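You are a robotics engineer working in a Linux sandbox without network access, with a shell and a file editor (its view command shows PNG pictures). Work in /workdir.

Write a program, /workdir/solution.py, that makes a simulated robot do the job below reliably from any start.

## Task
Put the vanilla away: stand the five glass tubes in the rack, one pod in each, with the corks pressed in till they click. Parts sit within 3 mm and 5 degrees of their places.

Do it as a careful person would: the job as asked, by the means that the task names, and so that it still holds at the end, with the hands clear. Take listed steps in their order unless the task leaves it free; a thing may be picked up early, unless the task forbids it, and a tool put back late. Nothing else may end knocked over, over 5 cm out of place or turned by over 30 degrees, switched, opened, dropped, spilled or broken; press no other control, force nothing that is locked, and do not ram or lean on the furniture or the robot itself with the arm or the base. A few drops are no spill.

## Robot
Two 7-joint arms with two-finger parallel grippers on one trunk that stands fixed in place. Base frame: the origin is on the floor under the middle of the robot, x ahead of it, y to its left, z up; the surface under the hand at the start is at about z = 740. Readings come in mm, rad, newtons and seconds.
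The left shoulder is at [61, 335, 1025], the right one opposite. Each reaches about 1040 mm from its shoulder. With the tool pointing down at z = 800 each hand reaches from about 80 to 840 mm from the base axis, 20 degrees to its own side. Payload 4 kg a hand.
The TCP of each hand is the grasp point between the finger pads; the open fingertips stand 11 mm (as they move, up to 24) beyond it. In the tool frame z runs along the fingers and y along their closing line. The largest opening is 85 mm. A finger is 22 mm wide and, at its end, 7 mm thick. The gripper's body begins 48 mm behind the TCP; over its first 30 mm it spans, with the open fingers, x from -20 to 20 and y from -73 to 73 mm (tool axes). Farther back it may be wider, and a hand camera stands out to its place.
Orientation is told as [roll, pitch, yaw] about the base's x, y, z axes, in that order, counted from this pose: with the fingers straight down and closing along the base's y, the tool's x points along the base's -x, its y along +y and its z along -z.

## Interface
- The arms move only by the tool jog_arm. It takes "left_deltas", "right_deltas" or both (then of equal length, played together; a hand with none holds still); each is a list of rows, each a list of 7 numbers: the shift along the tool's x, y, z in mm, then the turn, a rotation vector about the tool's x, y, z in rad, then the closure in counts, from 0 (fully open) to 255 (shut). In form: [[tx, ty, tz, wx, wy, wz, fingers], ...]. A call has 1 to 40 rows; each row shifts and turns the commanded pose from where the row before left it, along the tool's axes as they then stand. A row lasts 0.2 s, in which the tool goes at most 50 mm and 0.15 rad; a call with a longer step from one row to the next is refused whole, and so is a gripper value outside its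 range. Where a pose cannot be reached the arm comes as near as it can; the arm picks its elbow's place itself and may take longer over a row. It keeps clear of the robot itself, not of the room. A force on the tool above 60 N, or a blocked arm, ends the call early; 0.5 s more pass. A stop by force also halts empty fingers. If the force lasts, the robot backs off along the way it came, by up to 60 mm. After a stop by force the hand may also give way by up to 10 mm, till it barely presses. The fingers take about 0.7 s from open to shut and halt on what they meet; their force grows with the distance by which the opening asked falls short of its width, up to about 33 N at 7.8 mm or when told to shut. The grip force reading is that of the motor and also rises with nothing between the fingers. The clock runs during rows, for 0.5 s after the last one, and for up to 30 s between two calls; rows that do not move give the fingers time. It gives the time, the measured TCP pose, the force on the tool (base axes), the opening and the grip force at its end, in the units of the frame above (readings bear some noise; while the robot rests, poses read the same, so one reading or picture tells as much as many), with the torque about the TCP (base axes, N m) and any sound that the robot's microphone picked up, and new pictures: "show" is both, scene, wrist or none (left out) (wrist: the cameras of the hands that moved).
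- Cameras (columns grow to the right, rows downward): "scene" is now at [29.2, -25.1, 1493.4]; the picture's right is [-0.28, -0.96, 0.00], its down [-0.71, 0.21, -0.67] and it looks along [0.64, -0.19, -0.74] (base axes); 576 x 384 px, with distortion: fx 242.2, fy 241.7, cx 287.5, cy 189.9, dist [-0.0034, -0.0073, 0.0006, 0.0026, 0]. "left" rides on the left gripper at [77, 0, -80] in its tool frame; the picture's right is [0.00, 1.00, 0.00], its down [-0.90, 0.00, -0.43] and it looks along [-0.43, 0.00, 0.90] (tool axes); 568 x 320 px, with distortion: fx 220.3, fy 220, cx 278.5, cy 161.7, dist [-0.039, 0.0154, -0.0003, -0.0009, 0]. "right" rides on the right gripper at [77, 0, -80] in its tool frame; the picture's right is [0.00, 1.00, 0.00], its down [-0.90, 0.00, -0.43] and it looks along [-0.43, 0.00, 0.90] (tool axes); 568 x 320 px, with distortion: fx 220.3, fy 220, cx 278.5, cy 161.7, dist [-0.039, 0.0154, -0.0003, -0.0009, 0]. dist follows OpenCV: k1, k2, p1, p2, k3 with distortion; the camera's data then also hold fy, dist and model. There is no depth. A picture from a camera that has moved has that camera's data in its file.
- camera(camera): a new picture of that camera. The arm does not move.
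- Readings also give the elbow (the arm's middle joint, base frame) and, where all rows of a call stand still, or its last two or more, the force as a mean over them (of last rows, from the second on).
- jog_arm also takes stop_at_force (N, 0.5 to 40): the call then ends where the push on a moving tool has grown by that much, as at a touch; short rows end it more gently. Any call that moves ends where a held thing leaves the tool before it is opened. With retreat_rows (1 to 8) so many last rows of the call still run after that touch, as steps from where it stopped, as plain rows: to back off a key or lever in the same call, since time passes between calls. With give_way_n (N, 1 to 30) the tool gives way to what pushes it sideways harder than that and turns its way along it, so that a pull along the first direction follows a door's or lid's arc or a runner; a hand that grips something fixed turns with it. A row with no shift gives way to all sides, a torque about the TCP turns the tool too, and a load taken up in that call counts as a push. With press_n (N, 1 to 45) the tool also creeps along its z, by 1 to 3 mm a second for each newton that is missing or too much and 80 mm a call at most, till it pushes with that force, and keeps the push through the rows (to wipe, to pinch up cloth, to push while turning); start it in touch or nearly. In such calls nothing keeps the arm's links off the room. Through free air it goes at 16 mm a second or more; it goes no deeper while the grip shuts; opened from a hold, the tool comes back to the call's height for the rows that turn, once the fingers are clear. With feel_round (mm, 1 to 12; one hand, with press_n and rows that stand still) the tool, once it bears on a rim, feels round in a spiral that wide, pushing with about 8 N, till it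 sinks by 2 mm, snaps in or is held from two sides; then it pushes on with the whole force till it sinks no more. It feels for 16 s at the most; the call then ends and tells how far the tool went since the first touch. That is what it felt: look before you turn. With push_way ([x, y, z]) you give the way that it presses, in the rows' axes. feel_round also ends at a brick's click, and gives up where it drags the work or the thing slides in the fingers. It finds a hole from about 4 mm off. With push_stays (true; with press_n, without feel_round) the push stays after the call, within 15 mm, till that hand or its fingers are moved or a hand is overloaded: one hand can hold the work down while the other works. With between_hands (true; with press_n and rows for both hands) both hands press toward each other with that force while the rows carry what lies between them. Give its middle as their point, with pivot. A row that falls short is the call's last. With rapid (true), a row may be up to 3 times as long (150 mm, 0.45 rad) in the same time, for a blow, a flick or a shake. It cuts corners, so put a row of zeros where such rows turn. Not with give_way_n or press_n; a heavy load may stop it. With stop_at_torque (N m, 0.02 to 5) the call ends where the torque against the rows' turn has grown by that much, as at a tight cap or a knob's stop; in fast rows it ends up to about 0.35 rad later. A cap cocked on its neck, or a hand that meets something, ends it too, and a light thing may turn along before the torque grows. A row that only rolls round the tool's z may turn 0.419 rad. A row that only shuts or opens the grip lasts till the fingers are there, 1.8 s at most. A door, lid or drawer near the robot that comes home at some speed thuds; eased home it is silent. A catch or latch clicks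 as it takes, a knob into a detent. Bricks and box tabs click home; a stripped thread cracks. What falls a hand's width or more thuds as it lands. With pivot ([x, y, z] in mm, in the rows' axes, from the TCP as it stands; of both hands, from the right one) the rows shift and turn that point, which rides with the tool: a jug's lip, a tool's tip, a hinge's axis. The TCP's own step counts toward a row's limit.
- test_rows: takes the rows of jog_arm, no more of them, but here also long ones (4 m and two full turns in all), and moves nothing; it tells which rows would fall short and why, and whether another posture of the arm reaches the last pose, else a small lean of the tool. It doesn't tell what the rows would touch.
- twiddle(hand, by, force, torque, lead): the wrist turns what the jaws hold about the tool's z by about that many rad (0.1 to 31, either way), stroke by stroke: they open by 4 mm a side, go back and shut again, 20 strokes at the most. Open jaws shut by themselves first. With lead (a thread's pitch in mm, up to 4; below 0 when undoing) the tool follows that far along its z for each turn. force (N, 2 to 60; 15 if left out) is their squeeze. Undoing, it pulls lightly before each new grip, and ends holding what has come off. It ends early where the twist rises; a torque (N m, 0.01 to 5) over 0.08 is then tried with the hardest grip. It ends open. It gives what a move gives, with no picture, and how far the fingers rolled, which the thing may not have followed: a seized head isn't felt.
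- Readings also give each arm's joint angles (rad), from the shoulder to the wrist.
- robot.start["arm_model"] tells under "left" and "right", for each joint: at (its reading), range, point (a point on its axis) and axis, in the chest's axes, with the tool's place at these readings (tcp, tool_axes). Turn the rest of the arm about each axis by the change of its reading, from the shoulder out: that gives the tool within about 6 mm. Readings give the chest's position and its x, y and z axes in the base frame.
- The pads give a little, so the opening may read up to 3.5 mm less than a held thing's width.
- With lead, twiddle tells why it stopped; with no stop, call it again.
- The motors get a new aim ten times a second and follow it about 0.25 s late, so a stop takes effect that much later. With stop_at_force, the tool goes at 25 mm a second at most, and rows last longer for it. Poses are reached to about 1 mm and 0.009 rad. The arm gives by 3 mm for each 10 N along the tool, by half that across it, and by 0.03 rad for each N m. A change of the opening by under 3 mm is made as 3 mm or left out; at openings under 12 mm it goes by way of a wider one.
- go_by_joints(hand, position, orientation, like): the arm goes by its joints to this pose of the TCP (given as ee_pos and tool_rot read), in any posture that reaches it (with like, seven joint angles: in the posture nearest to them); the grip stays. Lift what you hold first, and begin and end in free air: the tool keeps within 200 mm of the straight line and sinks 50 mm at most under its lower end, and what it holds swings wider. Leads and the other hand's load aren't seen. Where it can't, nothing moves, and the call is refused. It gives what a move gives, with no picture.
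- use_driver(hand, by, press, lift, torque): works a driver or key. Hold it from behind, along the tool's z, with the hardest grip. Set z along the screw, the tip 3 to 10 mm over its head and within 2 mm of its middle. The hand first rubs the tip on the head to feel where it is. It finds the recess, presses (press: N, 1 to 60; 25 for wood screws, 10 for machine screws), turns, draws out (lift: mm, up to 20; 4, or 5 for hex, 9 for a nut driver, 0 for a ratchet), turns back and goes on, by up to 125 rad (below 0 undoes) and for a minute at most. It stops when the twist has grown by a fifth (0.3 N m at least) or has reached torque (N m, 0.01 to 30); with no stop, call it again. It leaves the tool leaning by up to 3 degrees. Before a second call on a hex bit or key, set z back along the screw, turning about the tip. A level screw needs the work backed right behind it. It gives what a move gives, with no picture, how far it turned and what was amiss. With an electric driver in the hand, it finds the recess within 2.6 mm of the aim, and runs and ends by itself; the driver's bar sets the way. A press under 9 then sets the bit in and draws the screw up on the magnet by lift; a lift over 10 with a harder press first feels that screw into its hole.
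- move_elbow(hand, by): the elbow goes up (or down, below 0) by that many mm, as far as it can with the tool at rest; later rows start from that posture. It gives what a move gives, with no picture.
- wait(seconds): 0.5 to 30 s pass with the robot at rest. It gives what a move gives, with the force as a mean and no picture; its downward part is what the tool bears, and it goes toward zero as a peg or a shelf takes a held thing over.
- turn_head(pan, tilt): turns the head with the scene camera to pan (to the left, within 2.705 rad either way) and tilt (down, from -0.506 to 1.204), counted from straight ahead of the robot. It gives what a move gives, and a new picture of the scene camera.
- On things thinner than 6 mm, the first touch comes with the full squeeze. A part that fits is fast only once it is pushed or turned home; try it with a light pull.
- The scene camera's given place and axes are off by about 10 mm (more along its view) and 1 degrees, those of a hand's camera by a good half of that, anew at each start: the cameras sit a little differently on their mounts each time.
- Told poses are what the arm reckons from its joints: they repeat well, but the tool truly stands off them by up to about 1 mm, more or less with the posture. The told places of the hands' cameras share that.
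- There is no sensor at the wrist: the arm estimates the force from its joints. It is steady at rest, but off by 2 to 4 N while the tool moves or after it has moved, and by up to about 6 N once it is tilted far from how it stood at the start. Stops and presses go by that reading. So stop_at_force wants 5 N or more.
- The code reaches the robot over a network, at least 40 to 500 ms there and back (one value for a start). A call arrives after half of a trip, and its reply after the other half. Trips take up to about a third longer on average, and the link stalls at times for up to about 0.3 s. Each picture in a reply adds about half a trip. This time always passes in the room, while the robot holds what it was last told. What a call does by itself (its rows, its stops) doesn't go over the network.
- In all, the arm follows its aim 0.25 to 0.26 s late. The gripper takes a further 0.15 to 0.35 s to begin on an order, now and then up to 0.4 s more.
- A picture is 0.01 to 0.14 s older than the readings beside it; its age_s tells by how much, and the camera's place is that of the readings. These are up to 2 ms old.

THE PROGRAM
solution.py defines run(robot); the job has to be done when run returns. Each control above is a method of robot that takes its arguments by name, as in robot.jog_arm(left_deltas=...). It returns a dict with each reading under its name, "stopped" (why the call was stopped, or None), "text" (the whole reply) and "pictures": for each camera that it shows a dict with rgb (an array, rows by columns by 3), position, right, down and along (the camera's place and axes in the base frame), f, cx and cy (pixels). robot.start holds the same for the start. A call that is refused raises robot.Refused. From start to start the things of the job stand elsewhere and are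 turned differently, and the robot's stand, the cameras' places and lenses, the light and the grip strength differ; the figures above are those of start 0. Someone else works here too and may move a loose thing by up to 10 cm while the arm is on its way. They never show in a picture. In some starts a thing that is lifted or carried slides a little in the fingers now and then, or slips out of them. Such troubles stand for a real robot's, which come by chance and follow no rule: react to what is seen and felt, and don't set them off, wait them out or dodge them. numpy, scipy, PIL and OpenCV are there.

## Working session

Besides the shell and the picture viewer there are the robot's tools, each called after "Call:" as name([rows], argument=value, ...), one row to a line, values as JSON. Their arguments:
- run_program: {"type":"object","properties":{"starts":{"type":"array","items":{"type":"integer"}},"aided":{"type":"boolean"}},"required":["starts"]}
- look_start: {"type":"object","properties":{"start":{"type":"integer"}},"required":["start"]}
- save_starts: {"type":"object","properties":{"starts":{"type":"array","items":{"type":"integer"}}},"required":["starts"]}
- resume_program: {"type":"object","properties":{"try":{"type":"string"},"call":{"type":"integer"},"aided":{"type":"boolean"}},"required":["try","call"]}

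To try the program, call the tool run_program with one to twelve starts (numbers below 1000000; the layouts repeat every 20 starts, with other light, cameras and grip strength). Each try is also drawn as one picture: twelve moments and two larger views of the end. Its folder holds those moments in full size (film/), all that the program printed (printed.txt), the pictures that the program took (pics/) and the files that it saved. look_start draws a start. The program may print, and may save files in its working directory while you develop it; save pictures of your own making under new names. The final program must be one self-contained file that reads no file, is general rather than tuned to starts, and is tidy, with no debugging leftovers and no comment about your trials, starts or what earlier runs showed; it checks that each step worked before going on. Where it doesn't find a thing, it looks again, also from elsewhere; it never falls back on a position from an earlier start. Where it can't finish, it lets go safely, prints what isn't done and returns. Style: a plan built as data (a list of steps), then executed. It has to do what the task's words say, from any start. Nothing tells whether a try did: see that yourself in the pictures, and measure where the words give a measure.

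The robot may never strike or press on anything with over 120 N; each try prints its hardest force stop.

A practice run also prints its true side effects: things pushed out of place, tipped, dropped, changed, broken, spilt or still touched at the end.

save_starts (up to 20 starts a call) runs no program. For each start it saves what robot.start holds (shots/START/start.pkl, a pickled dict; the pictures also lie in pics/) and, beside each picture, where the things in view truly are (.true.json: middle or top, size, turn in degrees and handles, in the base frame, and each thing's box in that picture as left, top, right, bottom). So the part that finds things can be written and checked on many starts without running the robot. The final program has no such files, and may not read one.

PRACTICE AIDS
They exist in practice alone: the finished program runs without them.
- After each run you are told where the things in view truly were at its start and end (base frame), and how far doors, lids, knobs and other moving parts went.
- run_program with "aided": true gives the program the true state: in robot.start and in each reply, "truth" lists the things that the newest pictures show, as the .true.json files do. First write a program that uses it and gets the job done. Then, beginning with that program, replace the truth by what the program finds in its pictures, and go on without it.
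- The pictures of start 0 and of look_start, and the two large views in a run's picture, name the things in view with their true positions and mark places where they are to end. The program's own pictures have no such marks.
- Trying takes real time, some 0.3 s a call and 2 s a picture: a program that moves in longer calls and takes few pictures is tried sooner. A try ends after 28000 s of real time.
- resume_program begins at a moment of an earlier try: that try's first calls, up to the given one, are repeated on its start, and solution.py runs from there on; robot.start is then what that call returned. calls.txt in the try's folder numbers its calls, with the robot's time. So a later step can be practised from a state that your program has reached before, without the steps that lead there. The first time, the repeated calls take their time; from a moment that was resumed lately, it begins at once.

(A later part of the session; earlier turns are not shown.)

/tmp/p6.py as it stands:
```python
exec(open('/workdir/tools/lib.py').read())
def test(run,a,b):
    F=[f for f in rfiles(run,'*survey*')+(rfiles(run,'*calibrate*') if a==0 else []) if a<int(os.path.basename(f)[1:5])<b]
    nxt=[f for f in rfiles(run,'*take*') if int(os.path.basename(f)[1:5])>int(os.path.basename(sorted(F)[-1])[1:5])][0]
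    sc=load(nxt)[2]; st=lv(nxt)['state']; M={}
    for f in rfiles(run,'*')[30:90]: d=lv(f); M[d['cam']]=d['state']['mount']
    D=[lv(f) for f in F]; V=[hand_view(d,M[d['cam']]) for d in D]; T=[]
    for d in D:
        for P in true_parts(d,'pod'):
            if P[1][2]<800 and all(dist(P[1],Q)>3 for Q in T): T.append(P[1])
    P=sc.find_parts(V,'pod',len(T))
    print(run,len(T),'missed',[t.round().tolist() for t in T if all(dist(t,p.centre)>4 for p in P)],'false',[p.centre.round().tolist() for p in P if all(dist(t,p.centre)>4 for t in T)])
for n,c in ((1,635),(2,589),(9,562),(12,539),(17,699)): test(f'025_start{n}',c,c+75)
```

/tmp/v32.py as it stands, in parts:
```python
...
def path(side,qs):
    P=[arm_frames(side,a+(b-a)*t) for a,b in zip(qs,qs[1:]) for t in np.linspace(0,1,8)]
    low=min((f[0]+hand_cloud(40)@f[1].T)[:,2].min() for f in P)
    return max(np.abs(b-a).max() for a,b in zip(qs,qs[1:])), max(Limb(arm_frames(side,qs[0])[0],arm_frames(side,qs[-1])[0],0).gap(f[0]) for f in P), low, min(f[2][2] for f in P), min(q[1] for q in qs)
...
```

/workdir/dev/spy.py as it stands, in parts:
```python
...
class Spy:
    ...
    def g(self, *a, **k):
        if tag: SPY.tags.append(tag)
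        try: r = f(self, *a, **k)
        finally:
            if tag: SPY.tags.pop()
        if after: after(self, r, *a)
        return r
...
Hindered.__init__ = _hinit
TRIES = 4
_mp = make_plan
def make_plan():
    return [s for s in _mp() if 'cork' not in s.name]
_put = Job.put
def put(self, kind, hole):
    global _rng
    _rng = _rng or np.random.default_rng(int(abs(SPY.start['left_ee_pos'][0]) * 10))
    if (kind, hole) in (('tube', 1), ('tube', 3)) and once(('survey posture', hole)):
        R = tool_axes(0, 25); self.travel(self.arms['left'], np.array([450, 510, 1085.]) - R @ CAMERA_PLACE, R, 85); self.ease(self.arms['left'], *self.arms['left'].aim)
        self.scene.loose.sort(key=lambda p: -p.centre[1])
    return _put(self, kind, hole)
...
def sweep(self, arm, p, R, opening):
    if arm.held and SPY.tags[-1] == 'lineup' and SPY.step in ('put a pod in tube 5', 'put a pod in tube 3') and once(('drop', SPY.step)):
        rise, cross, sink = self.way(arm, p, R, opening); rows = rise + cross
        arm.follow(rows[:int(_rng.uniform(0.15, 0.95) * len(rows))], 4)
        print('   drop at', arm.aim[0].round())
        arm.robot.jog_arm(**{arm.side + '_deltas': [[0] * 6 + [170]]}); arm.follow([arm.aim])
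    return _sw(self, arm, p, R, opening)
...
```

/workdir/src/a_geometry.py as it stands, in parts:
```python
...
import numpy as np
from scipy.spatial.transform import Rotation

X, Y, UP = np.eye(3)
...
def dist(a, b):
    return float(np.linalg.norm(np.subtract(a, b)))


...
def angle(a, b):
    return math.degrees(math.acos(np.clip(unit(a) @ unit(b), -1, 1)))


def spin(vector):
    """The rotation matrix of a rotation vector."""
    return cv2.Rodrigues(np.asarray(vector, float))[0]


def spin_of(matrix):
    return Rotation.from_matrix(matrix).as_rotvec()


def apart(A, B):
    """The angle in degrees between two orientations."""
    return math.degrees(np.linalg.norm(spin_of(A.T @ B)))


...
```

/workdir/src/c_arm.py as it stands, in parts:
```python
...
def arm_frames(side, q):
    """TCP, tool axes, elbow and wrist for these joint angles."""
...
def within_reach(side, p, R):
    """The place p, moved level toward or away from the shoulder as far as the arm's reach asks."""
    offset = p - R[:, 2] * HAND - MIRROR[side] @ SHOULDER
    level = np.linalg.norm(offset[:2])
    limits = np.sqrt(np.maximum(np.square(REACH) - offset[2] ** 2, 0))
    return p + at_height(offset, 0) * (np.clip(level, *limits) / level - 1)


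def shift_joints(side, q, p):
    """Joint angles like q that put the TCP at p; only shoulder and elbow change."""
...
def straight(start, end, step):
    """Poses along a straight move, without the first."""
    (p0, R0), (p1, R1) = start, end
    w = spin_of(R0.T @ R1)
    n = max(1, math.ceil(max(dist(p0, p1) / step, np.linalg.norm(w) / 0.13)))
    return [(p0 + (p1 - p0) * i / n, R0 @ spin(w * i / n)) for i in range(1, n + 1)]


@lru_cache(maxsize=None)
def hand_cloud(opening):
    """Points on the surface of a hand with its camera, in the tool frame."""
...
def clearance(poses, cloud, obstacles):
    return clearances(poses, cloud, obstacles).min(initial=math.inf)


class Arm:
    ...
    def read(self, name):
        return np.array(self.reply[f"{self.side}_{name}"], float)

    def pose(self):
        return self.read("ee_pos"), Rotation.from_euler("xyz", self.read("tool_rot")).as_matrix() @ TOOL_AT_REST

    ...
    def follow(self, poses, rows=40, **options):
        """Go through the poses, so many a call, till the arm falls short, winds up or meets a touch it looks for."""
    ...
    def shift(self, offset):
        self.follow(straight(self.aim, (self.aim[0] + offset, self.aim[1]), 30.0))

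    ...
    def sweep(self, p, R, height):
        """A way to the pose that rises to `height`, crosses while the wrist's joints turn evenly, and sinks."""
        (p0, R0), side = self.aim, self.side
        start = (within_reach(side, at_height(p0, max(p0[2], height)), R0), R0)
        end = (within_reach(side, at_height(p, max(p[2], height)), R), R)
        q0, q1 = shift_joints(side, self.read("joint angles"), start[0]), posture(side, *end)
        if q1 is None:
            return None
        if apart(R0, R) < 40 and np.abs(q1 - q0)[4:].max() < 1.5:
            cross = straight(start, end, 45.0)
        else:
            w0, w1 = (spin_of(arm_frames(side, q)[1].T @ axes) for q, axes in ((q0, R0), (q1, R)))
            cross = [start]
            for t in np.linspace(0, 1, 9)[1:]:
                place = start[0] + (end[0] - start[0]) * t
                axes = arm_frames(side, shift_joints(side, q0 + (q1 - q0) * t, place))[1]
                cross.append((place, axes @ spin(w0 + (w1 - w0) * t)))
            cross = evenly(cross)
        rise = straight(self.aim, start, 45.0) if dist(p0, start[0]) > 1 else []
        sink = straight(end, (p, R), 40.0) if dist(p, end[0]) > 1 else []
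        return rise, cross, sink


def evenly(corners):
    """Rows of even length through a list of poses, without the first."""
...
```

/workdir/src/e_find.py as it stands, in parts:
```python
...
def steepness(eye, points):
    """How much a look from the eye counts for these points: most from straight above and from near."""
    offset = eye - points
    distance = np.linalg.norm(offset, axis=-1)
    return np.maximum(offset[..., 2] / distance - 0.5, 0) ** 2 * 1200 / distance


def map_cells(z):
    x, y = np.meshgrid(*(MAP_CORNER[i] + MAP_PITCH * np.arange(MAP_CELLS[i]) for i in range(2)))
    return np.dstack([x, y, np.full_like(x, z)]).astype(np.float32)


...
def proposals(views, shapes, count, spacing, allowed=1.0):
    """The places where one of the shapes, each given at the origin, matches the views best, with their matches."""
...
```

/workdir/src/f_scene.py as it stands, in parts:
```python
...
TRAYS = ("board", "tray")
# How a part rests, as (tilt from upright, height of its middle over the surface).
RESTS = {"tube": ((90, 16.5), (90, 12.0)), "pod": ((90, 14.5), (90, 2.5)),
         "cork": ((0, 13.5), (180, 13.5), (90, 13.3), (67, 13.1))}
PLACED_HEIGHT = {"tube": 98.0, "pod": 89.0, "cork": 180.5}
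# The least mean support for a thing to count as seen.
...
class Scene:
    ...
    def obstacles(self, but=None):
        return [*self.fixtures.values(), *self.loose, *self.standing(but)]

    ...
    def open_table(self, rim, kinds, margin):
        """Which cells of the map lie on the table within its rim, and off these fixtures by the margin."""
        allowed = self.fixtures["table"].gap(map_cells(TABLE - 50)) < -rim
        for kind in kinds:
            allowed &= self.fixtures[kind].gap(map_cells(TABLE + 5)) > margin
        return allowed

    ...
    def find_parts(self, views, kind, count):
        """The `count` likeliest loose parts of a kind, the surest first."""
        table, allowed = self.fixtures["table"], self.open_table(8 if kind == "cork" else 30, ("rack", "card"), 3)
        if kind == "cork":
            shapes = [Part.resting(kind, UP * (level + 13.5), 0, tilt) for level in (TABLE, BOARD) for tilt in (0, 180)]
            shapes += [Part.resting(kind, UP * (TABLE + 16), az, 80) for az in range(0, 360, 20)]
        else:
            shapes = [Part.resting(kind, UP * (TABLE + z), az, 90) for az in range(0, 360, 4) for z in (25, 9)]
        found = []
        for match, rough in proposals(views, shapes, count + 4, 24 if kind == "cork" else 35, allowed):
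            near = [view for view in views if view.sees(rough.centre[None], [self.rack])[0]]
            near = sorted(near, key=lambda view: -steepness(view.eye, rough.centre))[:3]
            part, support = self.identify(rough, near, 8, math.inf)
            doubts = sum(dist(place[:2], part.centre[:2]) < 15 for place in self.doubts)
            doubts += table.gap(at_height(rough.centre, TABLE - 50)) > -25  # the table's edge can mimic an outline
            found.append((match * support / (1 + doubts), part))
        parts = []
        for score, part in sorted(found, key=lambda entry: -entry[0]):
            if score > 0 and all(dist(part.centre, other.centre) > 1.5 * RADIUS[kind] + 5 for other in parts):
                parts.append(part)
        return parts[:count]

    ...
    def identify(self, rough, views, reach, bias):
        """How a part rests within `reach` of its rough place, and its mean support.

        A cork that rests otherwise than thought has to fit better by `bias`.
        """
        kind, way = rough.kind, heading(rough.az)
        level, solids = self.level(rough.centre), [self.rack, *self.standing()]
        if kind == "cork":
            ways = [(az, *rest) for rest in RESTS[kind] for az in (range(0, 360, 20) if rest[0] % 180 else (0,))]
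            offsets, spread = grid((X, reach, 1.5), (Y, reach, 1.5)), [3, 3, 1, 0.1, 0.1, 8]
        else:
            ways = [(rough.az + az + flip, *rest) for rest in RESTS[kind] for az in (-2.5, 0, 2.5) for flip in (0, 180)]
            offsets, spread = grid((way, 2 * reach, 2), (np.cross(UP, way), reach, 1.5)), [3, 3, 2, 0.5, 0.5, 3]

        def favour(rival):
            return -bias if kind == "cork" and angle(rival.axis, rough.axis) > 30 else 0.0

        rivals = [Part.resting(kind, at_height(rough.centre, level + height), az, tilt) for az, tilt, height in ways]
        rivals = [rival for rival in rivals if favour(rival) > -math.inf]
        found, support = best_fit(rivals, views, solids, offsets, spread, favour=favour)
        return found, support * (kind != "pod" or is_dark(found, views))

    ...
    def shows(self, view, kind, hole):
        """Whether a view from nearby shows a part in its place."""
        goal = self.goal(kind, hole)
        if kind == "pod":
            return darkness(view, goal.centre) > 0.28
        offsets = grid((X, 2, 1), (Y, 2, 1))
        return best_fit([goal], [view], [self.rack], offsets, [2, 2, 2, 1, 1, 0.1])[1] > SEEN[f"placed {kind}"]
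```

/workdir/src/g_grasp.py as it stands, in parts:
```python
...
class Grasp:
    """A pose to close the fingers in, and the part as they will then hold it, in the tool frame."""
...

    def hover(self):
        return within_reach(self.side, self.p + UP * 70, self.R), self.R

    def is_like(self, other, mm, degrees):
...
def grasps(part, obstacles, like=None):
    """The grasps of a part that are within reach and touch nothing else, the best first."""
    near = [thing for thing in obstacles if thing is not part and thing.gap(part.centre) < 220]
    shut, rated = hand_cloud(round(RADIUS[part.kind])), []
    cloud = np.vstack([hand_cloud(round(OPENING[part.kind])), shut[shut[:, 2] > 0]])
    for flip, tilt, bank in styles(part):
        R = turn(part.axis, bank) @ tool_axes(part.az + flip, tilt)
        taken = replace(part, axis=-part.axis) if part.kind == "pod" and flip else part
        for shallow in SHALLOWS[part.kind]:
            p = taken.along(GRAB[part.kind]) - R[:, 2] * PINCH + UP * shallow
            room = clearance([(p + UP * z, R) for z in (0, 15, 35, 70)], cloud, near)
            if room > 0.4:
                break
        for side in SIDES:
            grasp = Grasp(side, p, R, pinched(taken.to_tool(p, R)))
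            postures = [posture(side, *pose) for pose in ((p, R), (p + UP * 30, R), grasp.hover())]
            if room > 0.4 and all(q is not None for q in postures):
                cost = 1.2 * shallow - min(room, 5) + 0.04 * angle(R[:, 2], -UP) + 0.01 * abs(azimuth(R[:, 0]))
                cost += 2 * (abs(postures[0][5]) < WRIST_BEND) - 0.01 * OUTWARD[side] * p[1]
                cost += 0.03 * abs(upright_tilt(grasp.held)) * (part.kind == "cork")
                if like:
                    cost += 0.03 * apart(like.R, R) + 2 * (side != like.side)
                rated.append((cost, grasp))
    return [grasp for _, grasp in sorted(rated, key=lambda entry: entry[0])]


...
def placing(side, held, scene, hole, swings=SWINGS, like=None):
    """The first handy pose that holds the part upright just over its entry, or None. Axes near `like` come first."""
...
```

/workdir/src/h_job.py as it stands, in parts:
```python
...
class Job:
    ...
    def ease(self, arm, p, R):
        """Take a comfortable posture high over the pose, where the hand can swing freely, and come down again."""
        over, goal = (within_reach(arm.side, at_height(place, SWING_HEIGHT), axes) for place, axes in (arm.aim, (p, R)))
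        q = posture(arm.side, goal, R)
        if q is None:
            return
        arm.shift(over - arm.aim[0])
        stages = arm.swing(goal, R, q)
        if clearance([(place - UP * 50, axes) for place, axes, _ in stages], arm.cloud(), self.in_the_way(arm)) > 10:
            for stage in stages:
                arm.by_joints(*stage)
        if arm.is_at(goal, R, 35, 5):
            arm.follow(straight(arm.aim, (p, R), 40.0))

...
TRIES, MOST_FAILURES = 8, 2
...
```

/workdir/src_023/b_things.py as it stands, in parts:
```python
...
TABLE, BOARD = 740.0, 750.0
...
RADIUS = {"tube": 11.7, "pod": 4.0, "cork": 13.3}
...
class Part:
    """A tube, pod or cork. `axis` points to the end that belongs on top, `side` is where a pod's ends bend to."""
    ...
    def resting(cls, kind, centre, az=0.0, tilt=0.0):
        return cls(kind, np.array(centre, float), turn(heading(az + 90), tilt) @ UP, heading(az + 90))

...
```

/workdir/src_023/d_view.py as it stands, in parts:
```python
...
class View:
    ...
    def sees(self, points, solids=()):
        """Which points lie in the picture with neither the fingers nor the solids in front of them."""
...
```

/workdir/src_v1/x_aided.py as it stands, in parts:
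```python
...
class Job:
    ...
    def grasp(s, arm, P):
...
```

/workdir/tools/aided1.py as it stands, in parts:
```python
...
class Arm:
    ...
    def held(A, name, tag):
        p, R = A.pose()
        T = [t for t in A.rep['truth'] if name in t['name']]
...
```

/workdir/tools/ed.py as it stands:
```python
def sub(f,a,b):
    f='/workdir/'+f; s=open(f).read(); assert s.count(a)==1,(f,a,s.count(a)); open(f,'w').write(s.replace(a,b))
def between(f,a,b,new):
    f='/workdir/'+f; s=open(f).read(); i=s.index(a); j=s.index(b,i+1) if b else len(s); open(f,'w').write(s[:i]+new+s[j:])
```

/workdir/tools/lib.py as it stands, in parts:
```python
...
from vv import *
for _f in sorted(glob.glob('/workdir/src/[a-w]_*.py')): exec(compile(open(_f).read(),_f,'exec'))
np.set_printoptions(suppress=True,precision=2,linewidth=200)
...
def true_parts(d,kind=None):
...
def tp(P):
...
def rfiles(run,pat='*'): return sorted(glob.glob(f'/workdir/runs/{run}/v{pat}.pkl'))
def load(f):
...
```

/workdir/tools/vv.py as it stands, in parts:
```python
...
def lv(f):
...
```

```bash
cd /workdir; cat > /tmp/e4.py <<'EOF'
exec(open('/workdir/tools/ed.py').read())
sub('src/c_arm.py', '''@lru_cache(maxsize=None)
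def hand_cloud''', '''def evenly(side, corners):
    """Rows of even length through a list of poses, without the first, bent where the arm's reach asks for it."""
    fine = [pose for leg in zip(corners, corners[1:]) for pose in straight(*leg, 25.0)]
    corners = corners[:1] + [(within_reach(side, p, R), R) for p, R in fine]
    legs = list(zip(corners, corners[1:]))
    cost = np.cumsum([0] + [max(dist(a[0], b[0]) / 45, np.linalg.norm(spin_of(a[1].T @ b[1])) / 0.13, 1e-6)
                            for a, b in legs])
    poses = []
    for s in np.linspace(0, cost[-1], math.ceil(cost[-1]) + 1)[1:]:
        i = min(int(np.searchsorted(cost, s)), len(legs)) - 1
        ((p0, R0), (p1, R1)), t = legs[i], (s - cost[i]) / (cost[i + 1] - cost[i])
        poses.append((p0 + (p1 - p0) * t, R0 @ spin(spin_of(R0.T @ R1) * t)))
    return poses


@lru_cache(maxsize=None)
def hand_cloud''')
between('src/c_arm.py', '''        if apart(R0, R) < 40 and np.abs''', None, '''        corners = [start]
        if apart(R0, R) > 40 or np.abs(q1 - q0)[4:].max() > 1.5:
            w0, w1 = (spin_of(arm_frames(side, q)[1].T @ axes) for q, axes in ((q0, R0), (q1, R)))
            for t in np.linspace(0, 1, 9)[1:-1]:
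                place = start[0] + (end[0] - start[0]) * t
                axes = arm_frames(side, shift_joints(side, q0 + (q1 - q0) * t, place))[1]
                corners.append((place, axes @ spin(w0 + (w1 - w0) * t)))
        rise = evenly(side, [self.aim, start]) if dist(p0, start[0]) > 1 else []
        sink = evenly(side, [end, (p, R)]) if dist(p, end[0]) > 1 else []
        return rise, evenly(side, [*corners, end]), sink
''')
sub('src/h_job.py', '''        arm.shift(over - arm.aim[0])
''', '''        arm.follow(evenly(arm.side, [arm.aim, (over, arm.aim[1])]))
''')
sub('src/h_job.py', '''            arm.follow(straight(arm.aim, (p, R), 40.0))''', '''            arm.follow(evenly(arm.side, [arm.aim, (p, R)]))''')
# a grasp needs a way out
sub('src/g_grasp.py', '''    def hover(self):
        return within_reach(self.side, self.p + UP * 70, self.R), self.R
''', '''    def hover(self, height=70):
        return within_reach(self.side, self.p + UP * height, self.R), self.R

    def way_out(self, obstacles):
        """The room that hand and part keep as they rise; a stretched arm has to draw in for that."""
        cloud = np.vstack([hand_cloud(round(2 * RADIUS[self.held.kind])), self.held.cloud()])
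        return clearance([self.hover(height) for height in range(70, 251, 30)], cloud, obstacles)
''')
sub('src/g_grasp.py', '''            if room > 0.4 and all(q is not None for q in postures):''', '''            if room > 0.4 and all(q is not None for q in postures) and grasp.way_out(near) > min(room, 4):''')
# slanting pods
sub('src/f_scene.py', '''RESTS = {"tube": ((90, 16.5), (90, 12.0)), "pod": ((90, 14.5), (90, 2.5)),
''', '''RESTS = {"tube": ((90, 16.5), (90, 12.0)),
         "pod": ((90, 14.5), (90, 2.5), (85, 8.0), (95, 8.0), (80, 14.0), (100, 14.0), (75, 20.0), (105, 20.0)),
''')
sub('src/f_scene.py', '''        A cork that rests otherwise than thought has to fit better by `bias`.''', '''        A cork that rests otherwise than thought has to fit better by `bias`, and a slanting pod by a little.''')
sub('src/f_scene.py', '''            return -bias if kind == "cork" and angle(rival.axis, rough.axis) > 30 else 0.0''', '''            if kind == "pod":
                return -5.0 * (abs(rival.axis[2]) > 0.05)
            return -bias if kind == "cork" and angle(rival.axis, rough.axis) > 30 else 0.0''')
EOF
python /tmp/e4.py; ./build.sh dev
cat > /tmp/p8.py <<'EOF'
exec(open('/workdir/tools/lib.py').read())
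num=lambda f:int(os.path.basename(f)[1:5])
def test(run,a,b):
    F=[f for f in rfiles(run,'*survey*') if a<num(f)<b]; D=[load(f) for f in F]; sc=D[-1][2]; sc.doubts=[]; V=[d[1] for d in D]; T=[]
    for d in D:
        for P in true_parts(d[0],'pod'):
            if P[1][2]<800 and all(dist(P[1],Q[1])>3 for Q in T): T.append(P)
    sc.loose=[p for p in sc.loose if p.kind!='pod']; P=sc.find_parts(V,'pod',len(T)); sc.loose+=P
    print(run,len(V),'true',[(t[1].round().tolist(),round(t[3]['yaw']+90),t[3]['tilt']) for t in T])
    for p in P: G=grasps(p,sc.obstacles()); print('    ',p.centre.round(),round(p.az),round(angle(p.axis,UP)),'grasps',len(G),[(g.side[0],bool(placing(g.side,g.held,sc,0))) for g in G[:3]])
test('026_start17',590,645); test('026_start6',778,846); test('026_start4',551,620); test('026_start2',461,530); test('026_start13',472,540); test('026_start12',705,760)
EOF
python /tmp/p8.py
```

```text
1670 /workdir/solution.py
026_start17 12 true [([633.0, -131.0, 754.0], -13, 101)]
     [ 425. -407.  743.] -90 90 grasps 0 []
026_start6 12 true [([668.0, -167.0, 746.0], 19, 95)]
     [ 673. -400.  751.] -92 90 grasps 0 []
026_start4 12 true [([689.0, 139.0, 743.0], 250, 90), ([679.0, 9.0, 743.0], -86, 90), ([653.0, -348.0, 764.0], -10, 90)]
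     [ 654. -349.  765.] -10 90 grasps 42 [('r', True), ('r', True), ('r', True)]
     [679.   9. 744.] -86 90 grasps 3 [('r', True), ('l', True), ('r', True)]
     [ 715. -205.  756.] -99 90 grasps 0 []
026_start2 12 true [([714.0, 65.0, 752.0], 24, 100), ([682.0, 21.0, 755.0], 34, 103), ([663.0, -259.0, 764.0], 0, 90)]
     [ 662. -260.  764.] 0 90 grasps 42 [('r', True), ('r', True), ('r', True)]
     [715.  64. 752.] 29 100 grasps 7 [('l', False), ('l', True), ('l', False)]
026_start13 12 true [([676.0, 46.0, 752.0], 222, 100), ([648.0, -248.0, 764.0], 0, 90), ([674.0, -12.0, 752.0], 225, 100)]
     [ 648. -248.  764.] 0 90 grasps 45 [('r', True), ('r', True), ('r', True)]
     [674. -12. 754.] -133 80 grasps 16 [('l', True), ('r', True), ('l', False)]
     [ 600. -357.  751.] -90 90 grasps 0 []
026_start12 11 true [([623.0, -105.0, 744.0], 141, 88), ([431.0, -89.0, 744.0], -67, 88)]
     [431. -89. 744.] -156 90 grasps 18 [('r', True), ('r', True), ('l', True)]
     [ 624. -106.  742.] 51 90 grasps 3 [('r', True), ('r', True), ('l', True)]
```

```bash
cd /workdir
cat > /tmp/p9.py <<'EOF'
exec(open('/workdir/tools/lib.py').read())
num=lambda f:int(os.path.basename(f)[1:5])
def test(run,a,b):
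    F=[f for f in rfiles(run,'*survey*') if a<num(f)<b]; D=[load(f) for f in F]; sc=D[-1][2]; sc.doubts=[]; V=[d[1] for d in D]; T=[]
    for d in D:
        for P in true_parts(d[0],'pod'):
            if P[1][2]<800 and all(dist(P[1],Q[1])>3 for Q in T): T.append(P)
    allowed=sc.open_table(30,("rack","card"),3); shapes=[Part.resting('pod',UP*(TABLE+z),az,90) for az in range(0,360,4) for z in (25,9)]
    s=run
    for m,r in proposals(V,shapes,10,35,allowed):
        near=sorted([v for v in V if v.sees(r.centre[None],[sc.rack])[0]],key=lambda v:-steepness(v.eye,r.centre))[:3]
        p,sup=sc.identify(r,near,8,math.inf); t=min(dist(t[1][:2],r.centre[:2]) for t in T)
        s+=f" | {m:.2f}*{sup:.2f}"+(f" T{t:.0f}>{min(dist(t[1],p.centre) for t in T):.0f}" if t<45 else '')
    print(s)
test('026_start17',590,645); test('026_start6',778,846); test('026_start4',551,620); test('026_start2',461,530); test('026_start13',472,540)
EOF
python /tmp/p9.py
```

```text
026_start17 | 0.36*0.42 | 0.36*0.00 | 0.35*0.38 | 0.31*0.00 | 0.30*0.00 | 0.30*0.00 | 0.29*0.39 | 0.28*0.00 | 0.26*0.00 | 0.26*0.00
026_start6 | 0.34*0.39 | 0.29*0.00 | 0.28*0.34 | 0.28*0.00 | 0.27*0.39 | 0.26*0.00 | 0.25*0.35 | 0.25*0.00 | 0.23*0.00 | 0.22*0.41 T2>5
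026_start4 | 0.37*0.53 T4>1 | 0.34*0.39 | 0.32*0.39 | 0.31*0.40 | 0.31*0.40 | 0.29*0.59 T9>1 | 0.29*0.34 | 0.28*0.38 | 0.28*0.61 T1>1 | 0.27*0.33
026_start2 | 0.40*0.56 T1>2 | 0.23*0.00 | 0.22*0.00 | 0.20*0.00 | 0.20*0.00 | 0.19*0.39 T2>2 | 0.18*0.00 | 0.18*0.00 | 0.18*0.00 | 0.18*0.40 T39>20
026_start13 | 0.39*0.52 T0>0 | 0.26*0.00 | 0.26*0.00 | 0.19*0.00 | 0.19*0.47 T8>2 | 0.18*0.38 | 0.18*0.35 | 0.18*0.35 T36>18 | 0.18*0.33 | 0.18*0.00
```

```bash
cd /workdir; python - <<'EOF'
exec(open('/workdir/tools/ed.py').read())
sub('src/a_geometry.py','from scipy.spatial.transform','from scipy.spatial import KDTree\nfrom scipy.spatial.transform')
sub('src/f_scene.py','''        found = []
        for match, rough in''','''        if kind == "pod":  # shadows along the fixtures' edges look much like pods
            edges = np.vstack([self.fixtures[name].edges(UP)[:, 0, :2] for name in ("rack", *TRAYS)])
            allowed &= np.isinf(KDTree(edges).query(map_cells(TABLE)[..., :2], distance_upper_bound=11)[0])
        found = []
        for match, rough in''')
EOF
python /tmp/p8.py; python /tmp/p6.py | grep -v "missed \[\] false \[\]"
cat > /tmp/p10.py <<'EOF'
exec(open('/workdir/tools/lib.py').read())
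num=lambda f:int(os.path.basename(f)[1:5])
E=[];t0=time.time()
for run in sorted(glob.glob('/workdir/runs/022*')):
    r=os.path.basename(run); F=[f for f in rfiles(r,'*_take_*')]; G={}
    for f in F:
        d=lv(f)
        if 'pod' in d['state']['step']: G.setdefault(d['state']['step'],[]).append(f)
    for fs in G.values():
        D=[load(f) for f in fs[:2]]; sc=D[0][2]; p=D[1][1].pose[0]; part=min([q for q in sc.loose if q.kind=='pod'],key=lambda q:dist(q.centre[:2],p[:2]))
        T=tp(min(true_parts(D[1][0],'pod'),key=lambda t:dist(t[1],part.centre)))
        a,s1=sc.identify(part,[D[0][1]],9,5); b,s2=sc.identify(a,[D[0][1],D[1][1]],9,2.5)
        E.append((dist(a.centre,T.centre),abs(90-angle(a.axis,UP)),s1,dist(b.centre,T.centre),abs(90-angle(b.axis,UP)),s2))
print(len(E),time.time()-t0); print(np.percentile(E,[0,50,90,100],0).T)
EOF
python /tmp/p10.py
```

```text
026_start17 12 true [([633.0, -131.0, 754.0], -13, 101)]
     [ 634. -131.  755.] -12 100 grasps 23 [('r', True), ('r', False), ('r', True)]
026_start6 12 true [([668.0, -167.0, 746.0], 19, 95)]
     [ 669. -167.  742.] 39 90 grasps 3 [('r', True), ('r', True), ('r', True)]
026_start4 12 true [([689.0, 139.0, 743.0], 250, 90), ([679.0, 9.0, 743.0], -86, 90), ([653.0, -348.0, 764.0], -10, 90)]
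     [ 654. -349.  765.] -10 90 grasps 42 [('r', True), ('r', True), ('r', True)]
     [679.   9. 744.] -86 90 grasps 3 [('r', True), ('l', True), ('r', True)]
     [689. 138. 744.] -110 90 grasps 3 [('l', True), ('l', True), ('l', True)]
026_start2 12 true [([714.0, 65.0, 752.0], 24, 100), ([682.0, 21.0, 755.0], 34, 103), ([663.0, -259.0, 764.0], 0, 90)]
     [ 662. -260.  764.] 0 90 grasps 42 [('r', True), ('r', True), ('r', True)]
     [715.  64. 752.] 29 100 grasps 7 [('l', False), ('l', True), ('l', False)]
026_start13 12 true [([676.0, 46.0, 752.0], 222, 100), ([648.0, -248.0, 764.0], 0, 90), ([674.0, -12.0, 752.0], 225, 100)]
     [ 648. -248.  764.] 0 90 grasps 45 [('r', True), ('r', True), ('r', True)]
     [674. -12. 754.] -133 80 grasps 16 [('l', True), ('r', True), ('l', False)]
     [677.  46. 754.] -136 80 grasps 13 [('l', True), ('l', False), ('l', True)]
026_start12 11 true [([623.0, -105.0, 744.0], 141, 88), ([431.0, -89.0, 744.0], -67, 88)]
     [431. -89. 744.] -156 90 grasps 18 [('r', True), ('r', True), ('l', True)]
     [ 624. -106.  742.] 51 90 grasps 3 [('r', True), ('r', True), ('l', True)]
025_start9 4 missed [[651.0, -210.0, 764.0]] false []
025_start12 4 missed [[604.0, -256.0, 764.0]] false []
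025_start17 4 missed [[598.0, -346.0, 764.0]] false [[546.0, -415.0, 762.0]]
60 48.11373996734619
[[0.1  0.64 1.2  1.75]
 [0.   0.01 0.03 0.06]
 [0.5  0.59 0.63 0.65]
 [0.28 0.81 1.54 3.18]
 [0.   0.05 0.12 0.32]
 [0.55 0.62 0.65 0.67]]
```

```bash
cd /workdir; (python tools/dry.py 0 1 2 3 4 5 6 7 8 9 > /tmp/d1.txt 2>&1 &  python tools/dry.py 10 11 12 13 14 15 16 17 18 19 > /tmp/d2.txt 2>&1; wait); cat /tmp/d1.txt /tmp/d2.txt | grep -v "^All five" | cut -c1-70 | sed 's/ \[.*//' | tr '\n' ';'; grep -c "^All five" /tmp/d1.txt /tmp/d2.txt
```

```text
0 sim 614 cpu 30 joints 35;1 sim 591 cpu 28 joints 27;2 sim 634 cpu 27 joints 41;3 sim 616 cpu 27 joints 36;4 sim 645 cpu 27 joints 38;5 sim 617 cpu 26 joints 33;6 sim 620 cpu 27 joints 35;7 sim 601 cpu 28 joints 31;8 sim 643 cpu 27 joints 43;9 sim 670 cpu 29 joints 48;10 sim 629 cpu 32 joints 40;11 sim 626 cpu 30 joints 35;12 sim 594 cpu 29 joints 31;13 sim 676 cpu 28 joints 43;14 sim 597 cpu 27 joints 30;15 sim 582 cpu 27 joints 29;16 sim 622 cpu 26 joints 33;set a cork in tube 3: the cork had to be set down to be taken anew;set a cork in tube 4: the cork is not felt between the fingers;17 sim 648 cpu 32 joints 36;18 sim 620 cpu 27 joints 32;19 sim 657 cpu 31 joints 40;/tmp/d1.txt:10
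/tmp/d2.txt:10
```

```bash
cd /workdir; sed 's#/workdir/src/#/workdir/src_023/#' tools/lib.py > /tmp/lib23.py; sed 's#/workdir/tools/lib.py#/tmp/lib23.py#' tools/dry.py > /tmp/dry23.py; python /tmp/dry23.py 17 | cut -c1-90
python - <<'EOF'
exec(open('/workdir/tools/ed.py').read())
sub('dev/inject.py','''TRIES = 4
_mp = make_plan
def make_plan():
    return [s for s in _mp() if 'cork' not in s.name]
''','TRIES, MOST_FAILURES = 5, 1\n')
sub('dev/inject.py',"('put a pod in tube 5', 'put a pod in tube 3')","('put a pod in tube 2', 'set a cork in tube 4')")
sub('dev/inject.py',"[170]]","[170 if arm.held.kind == 'pod' else 120]]")
sub('dev/inject.py',"(('tube', 1), ('tube', 3))","(('tube', 2),)")
EOF
cat dev/spy_plain.py dev/inject.py > dev/spy.py; ./build.sh dev; awk 'length>120' src/*.py; rm -rf src_027; cp -r src src_027
```

```text
set a cork in tube 3: the cork had to be set down to be taken anew
set a cork in tube 4: the fingers did not close on a cork
All five tubes are filled and corked.
17 sim 629 cpu 22 joints 36 [-5,0,1.0] tl t90 sw45 q6=-1.7 [-5,0,0.9] tl t90 sw45 q6=-1.7 
1671 /workdir/solution.py
```

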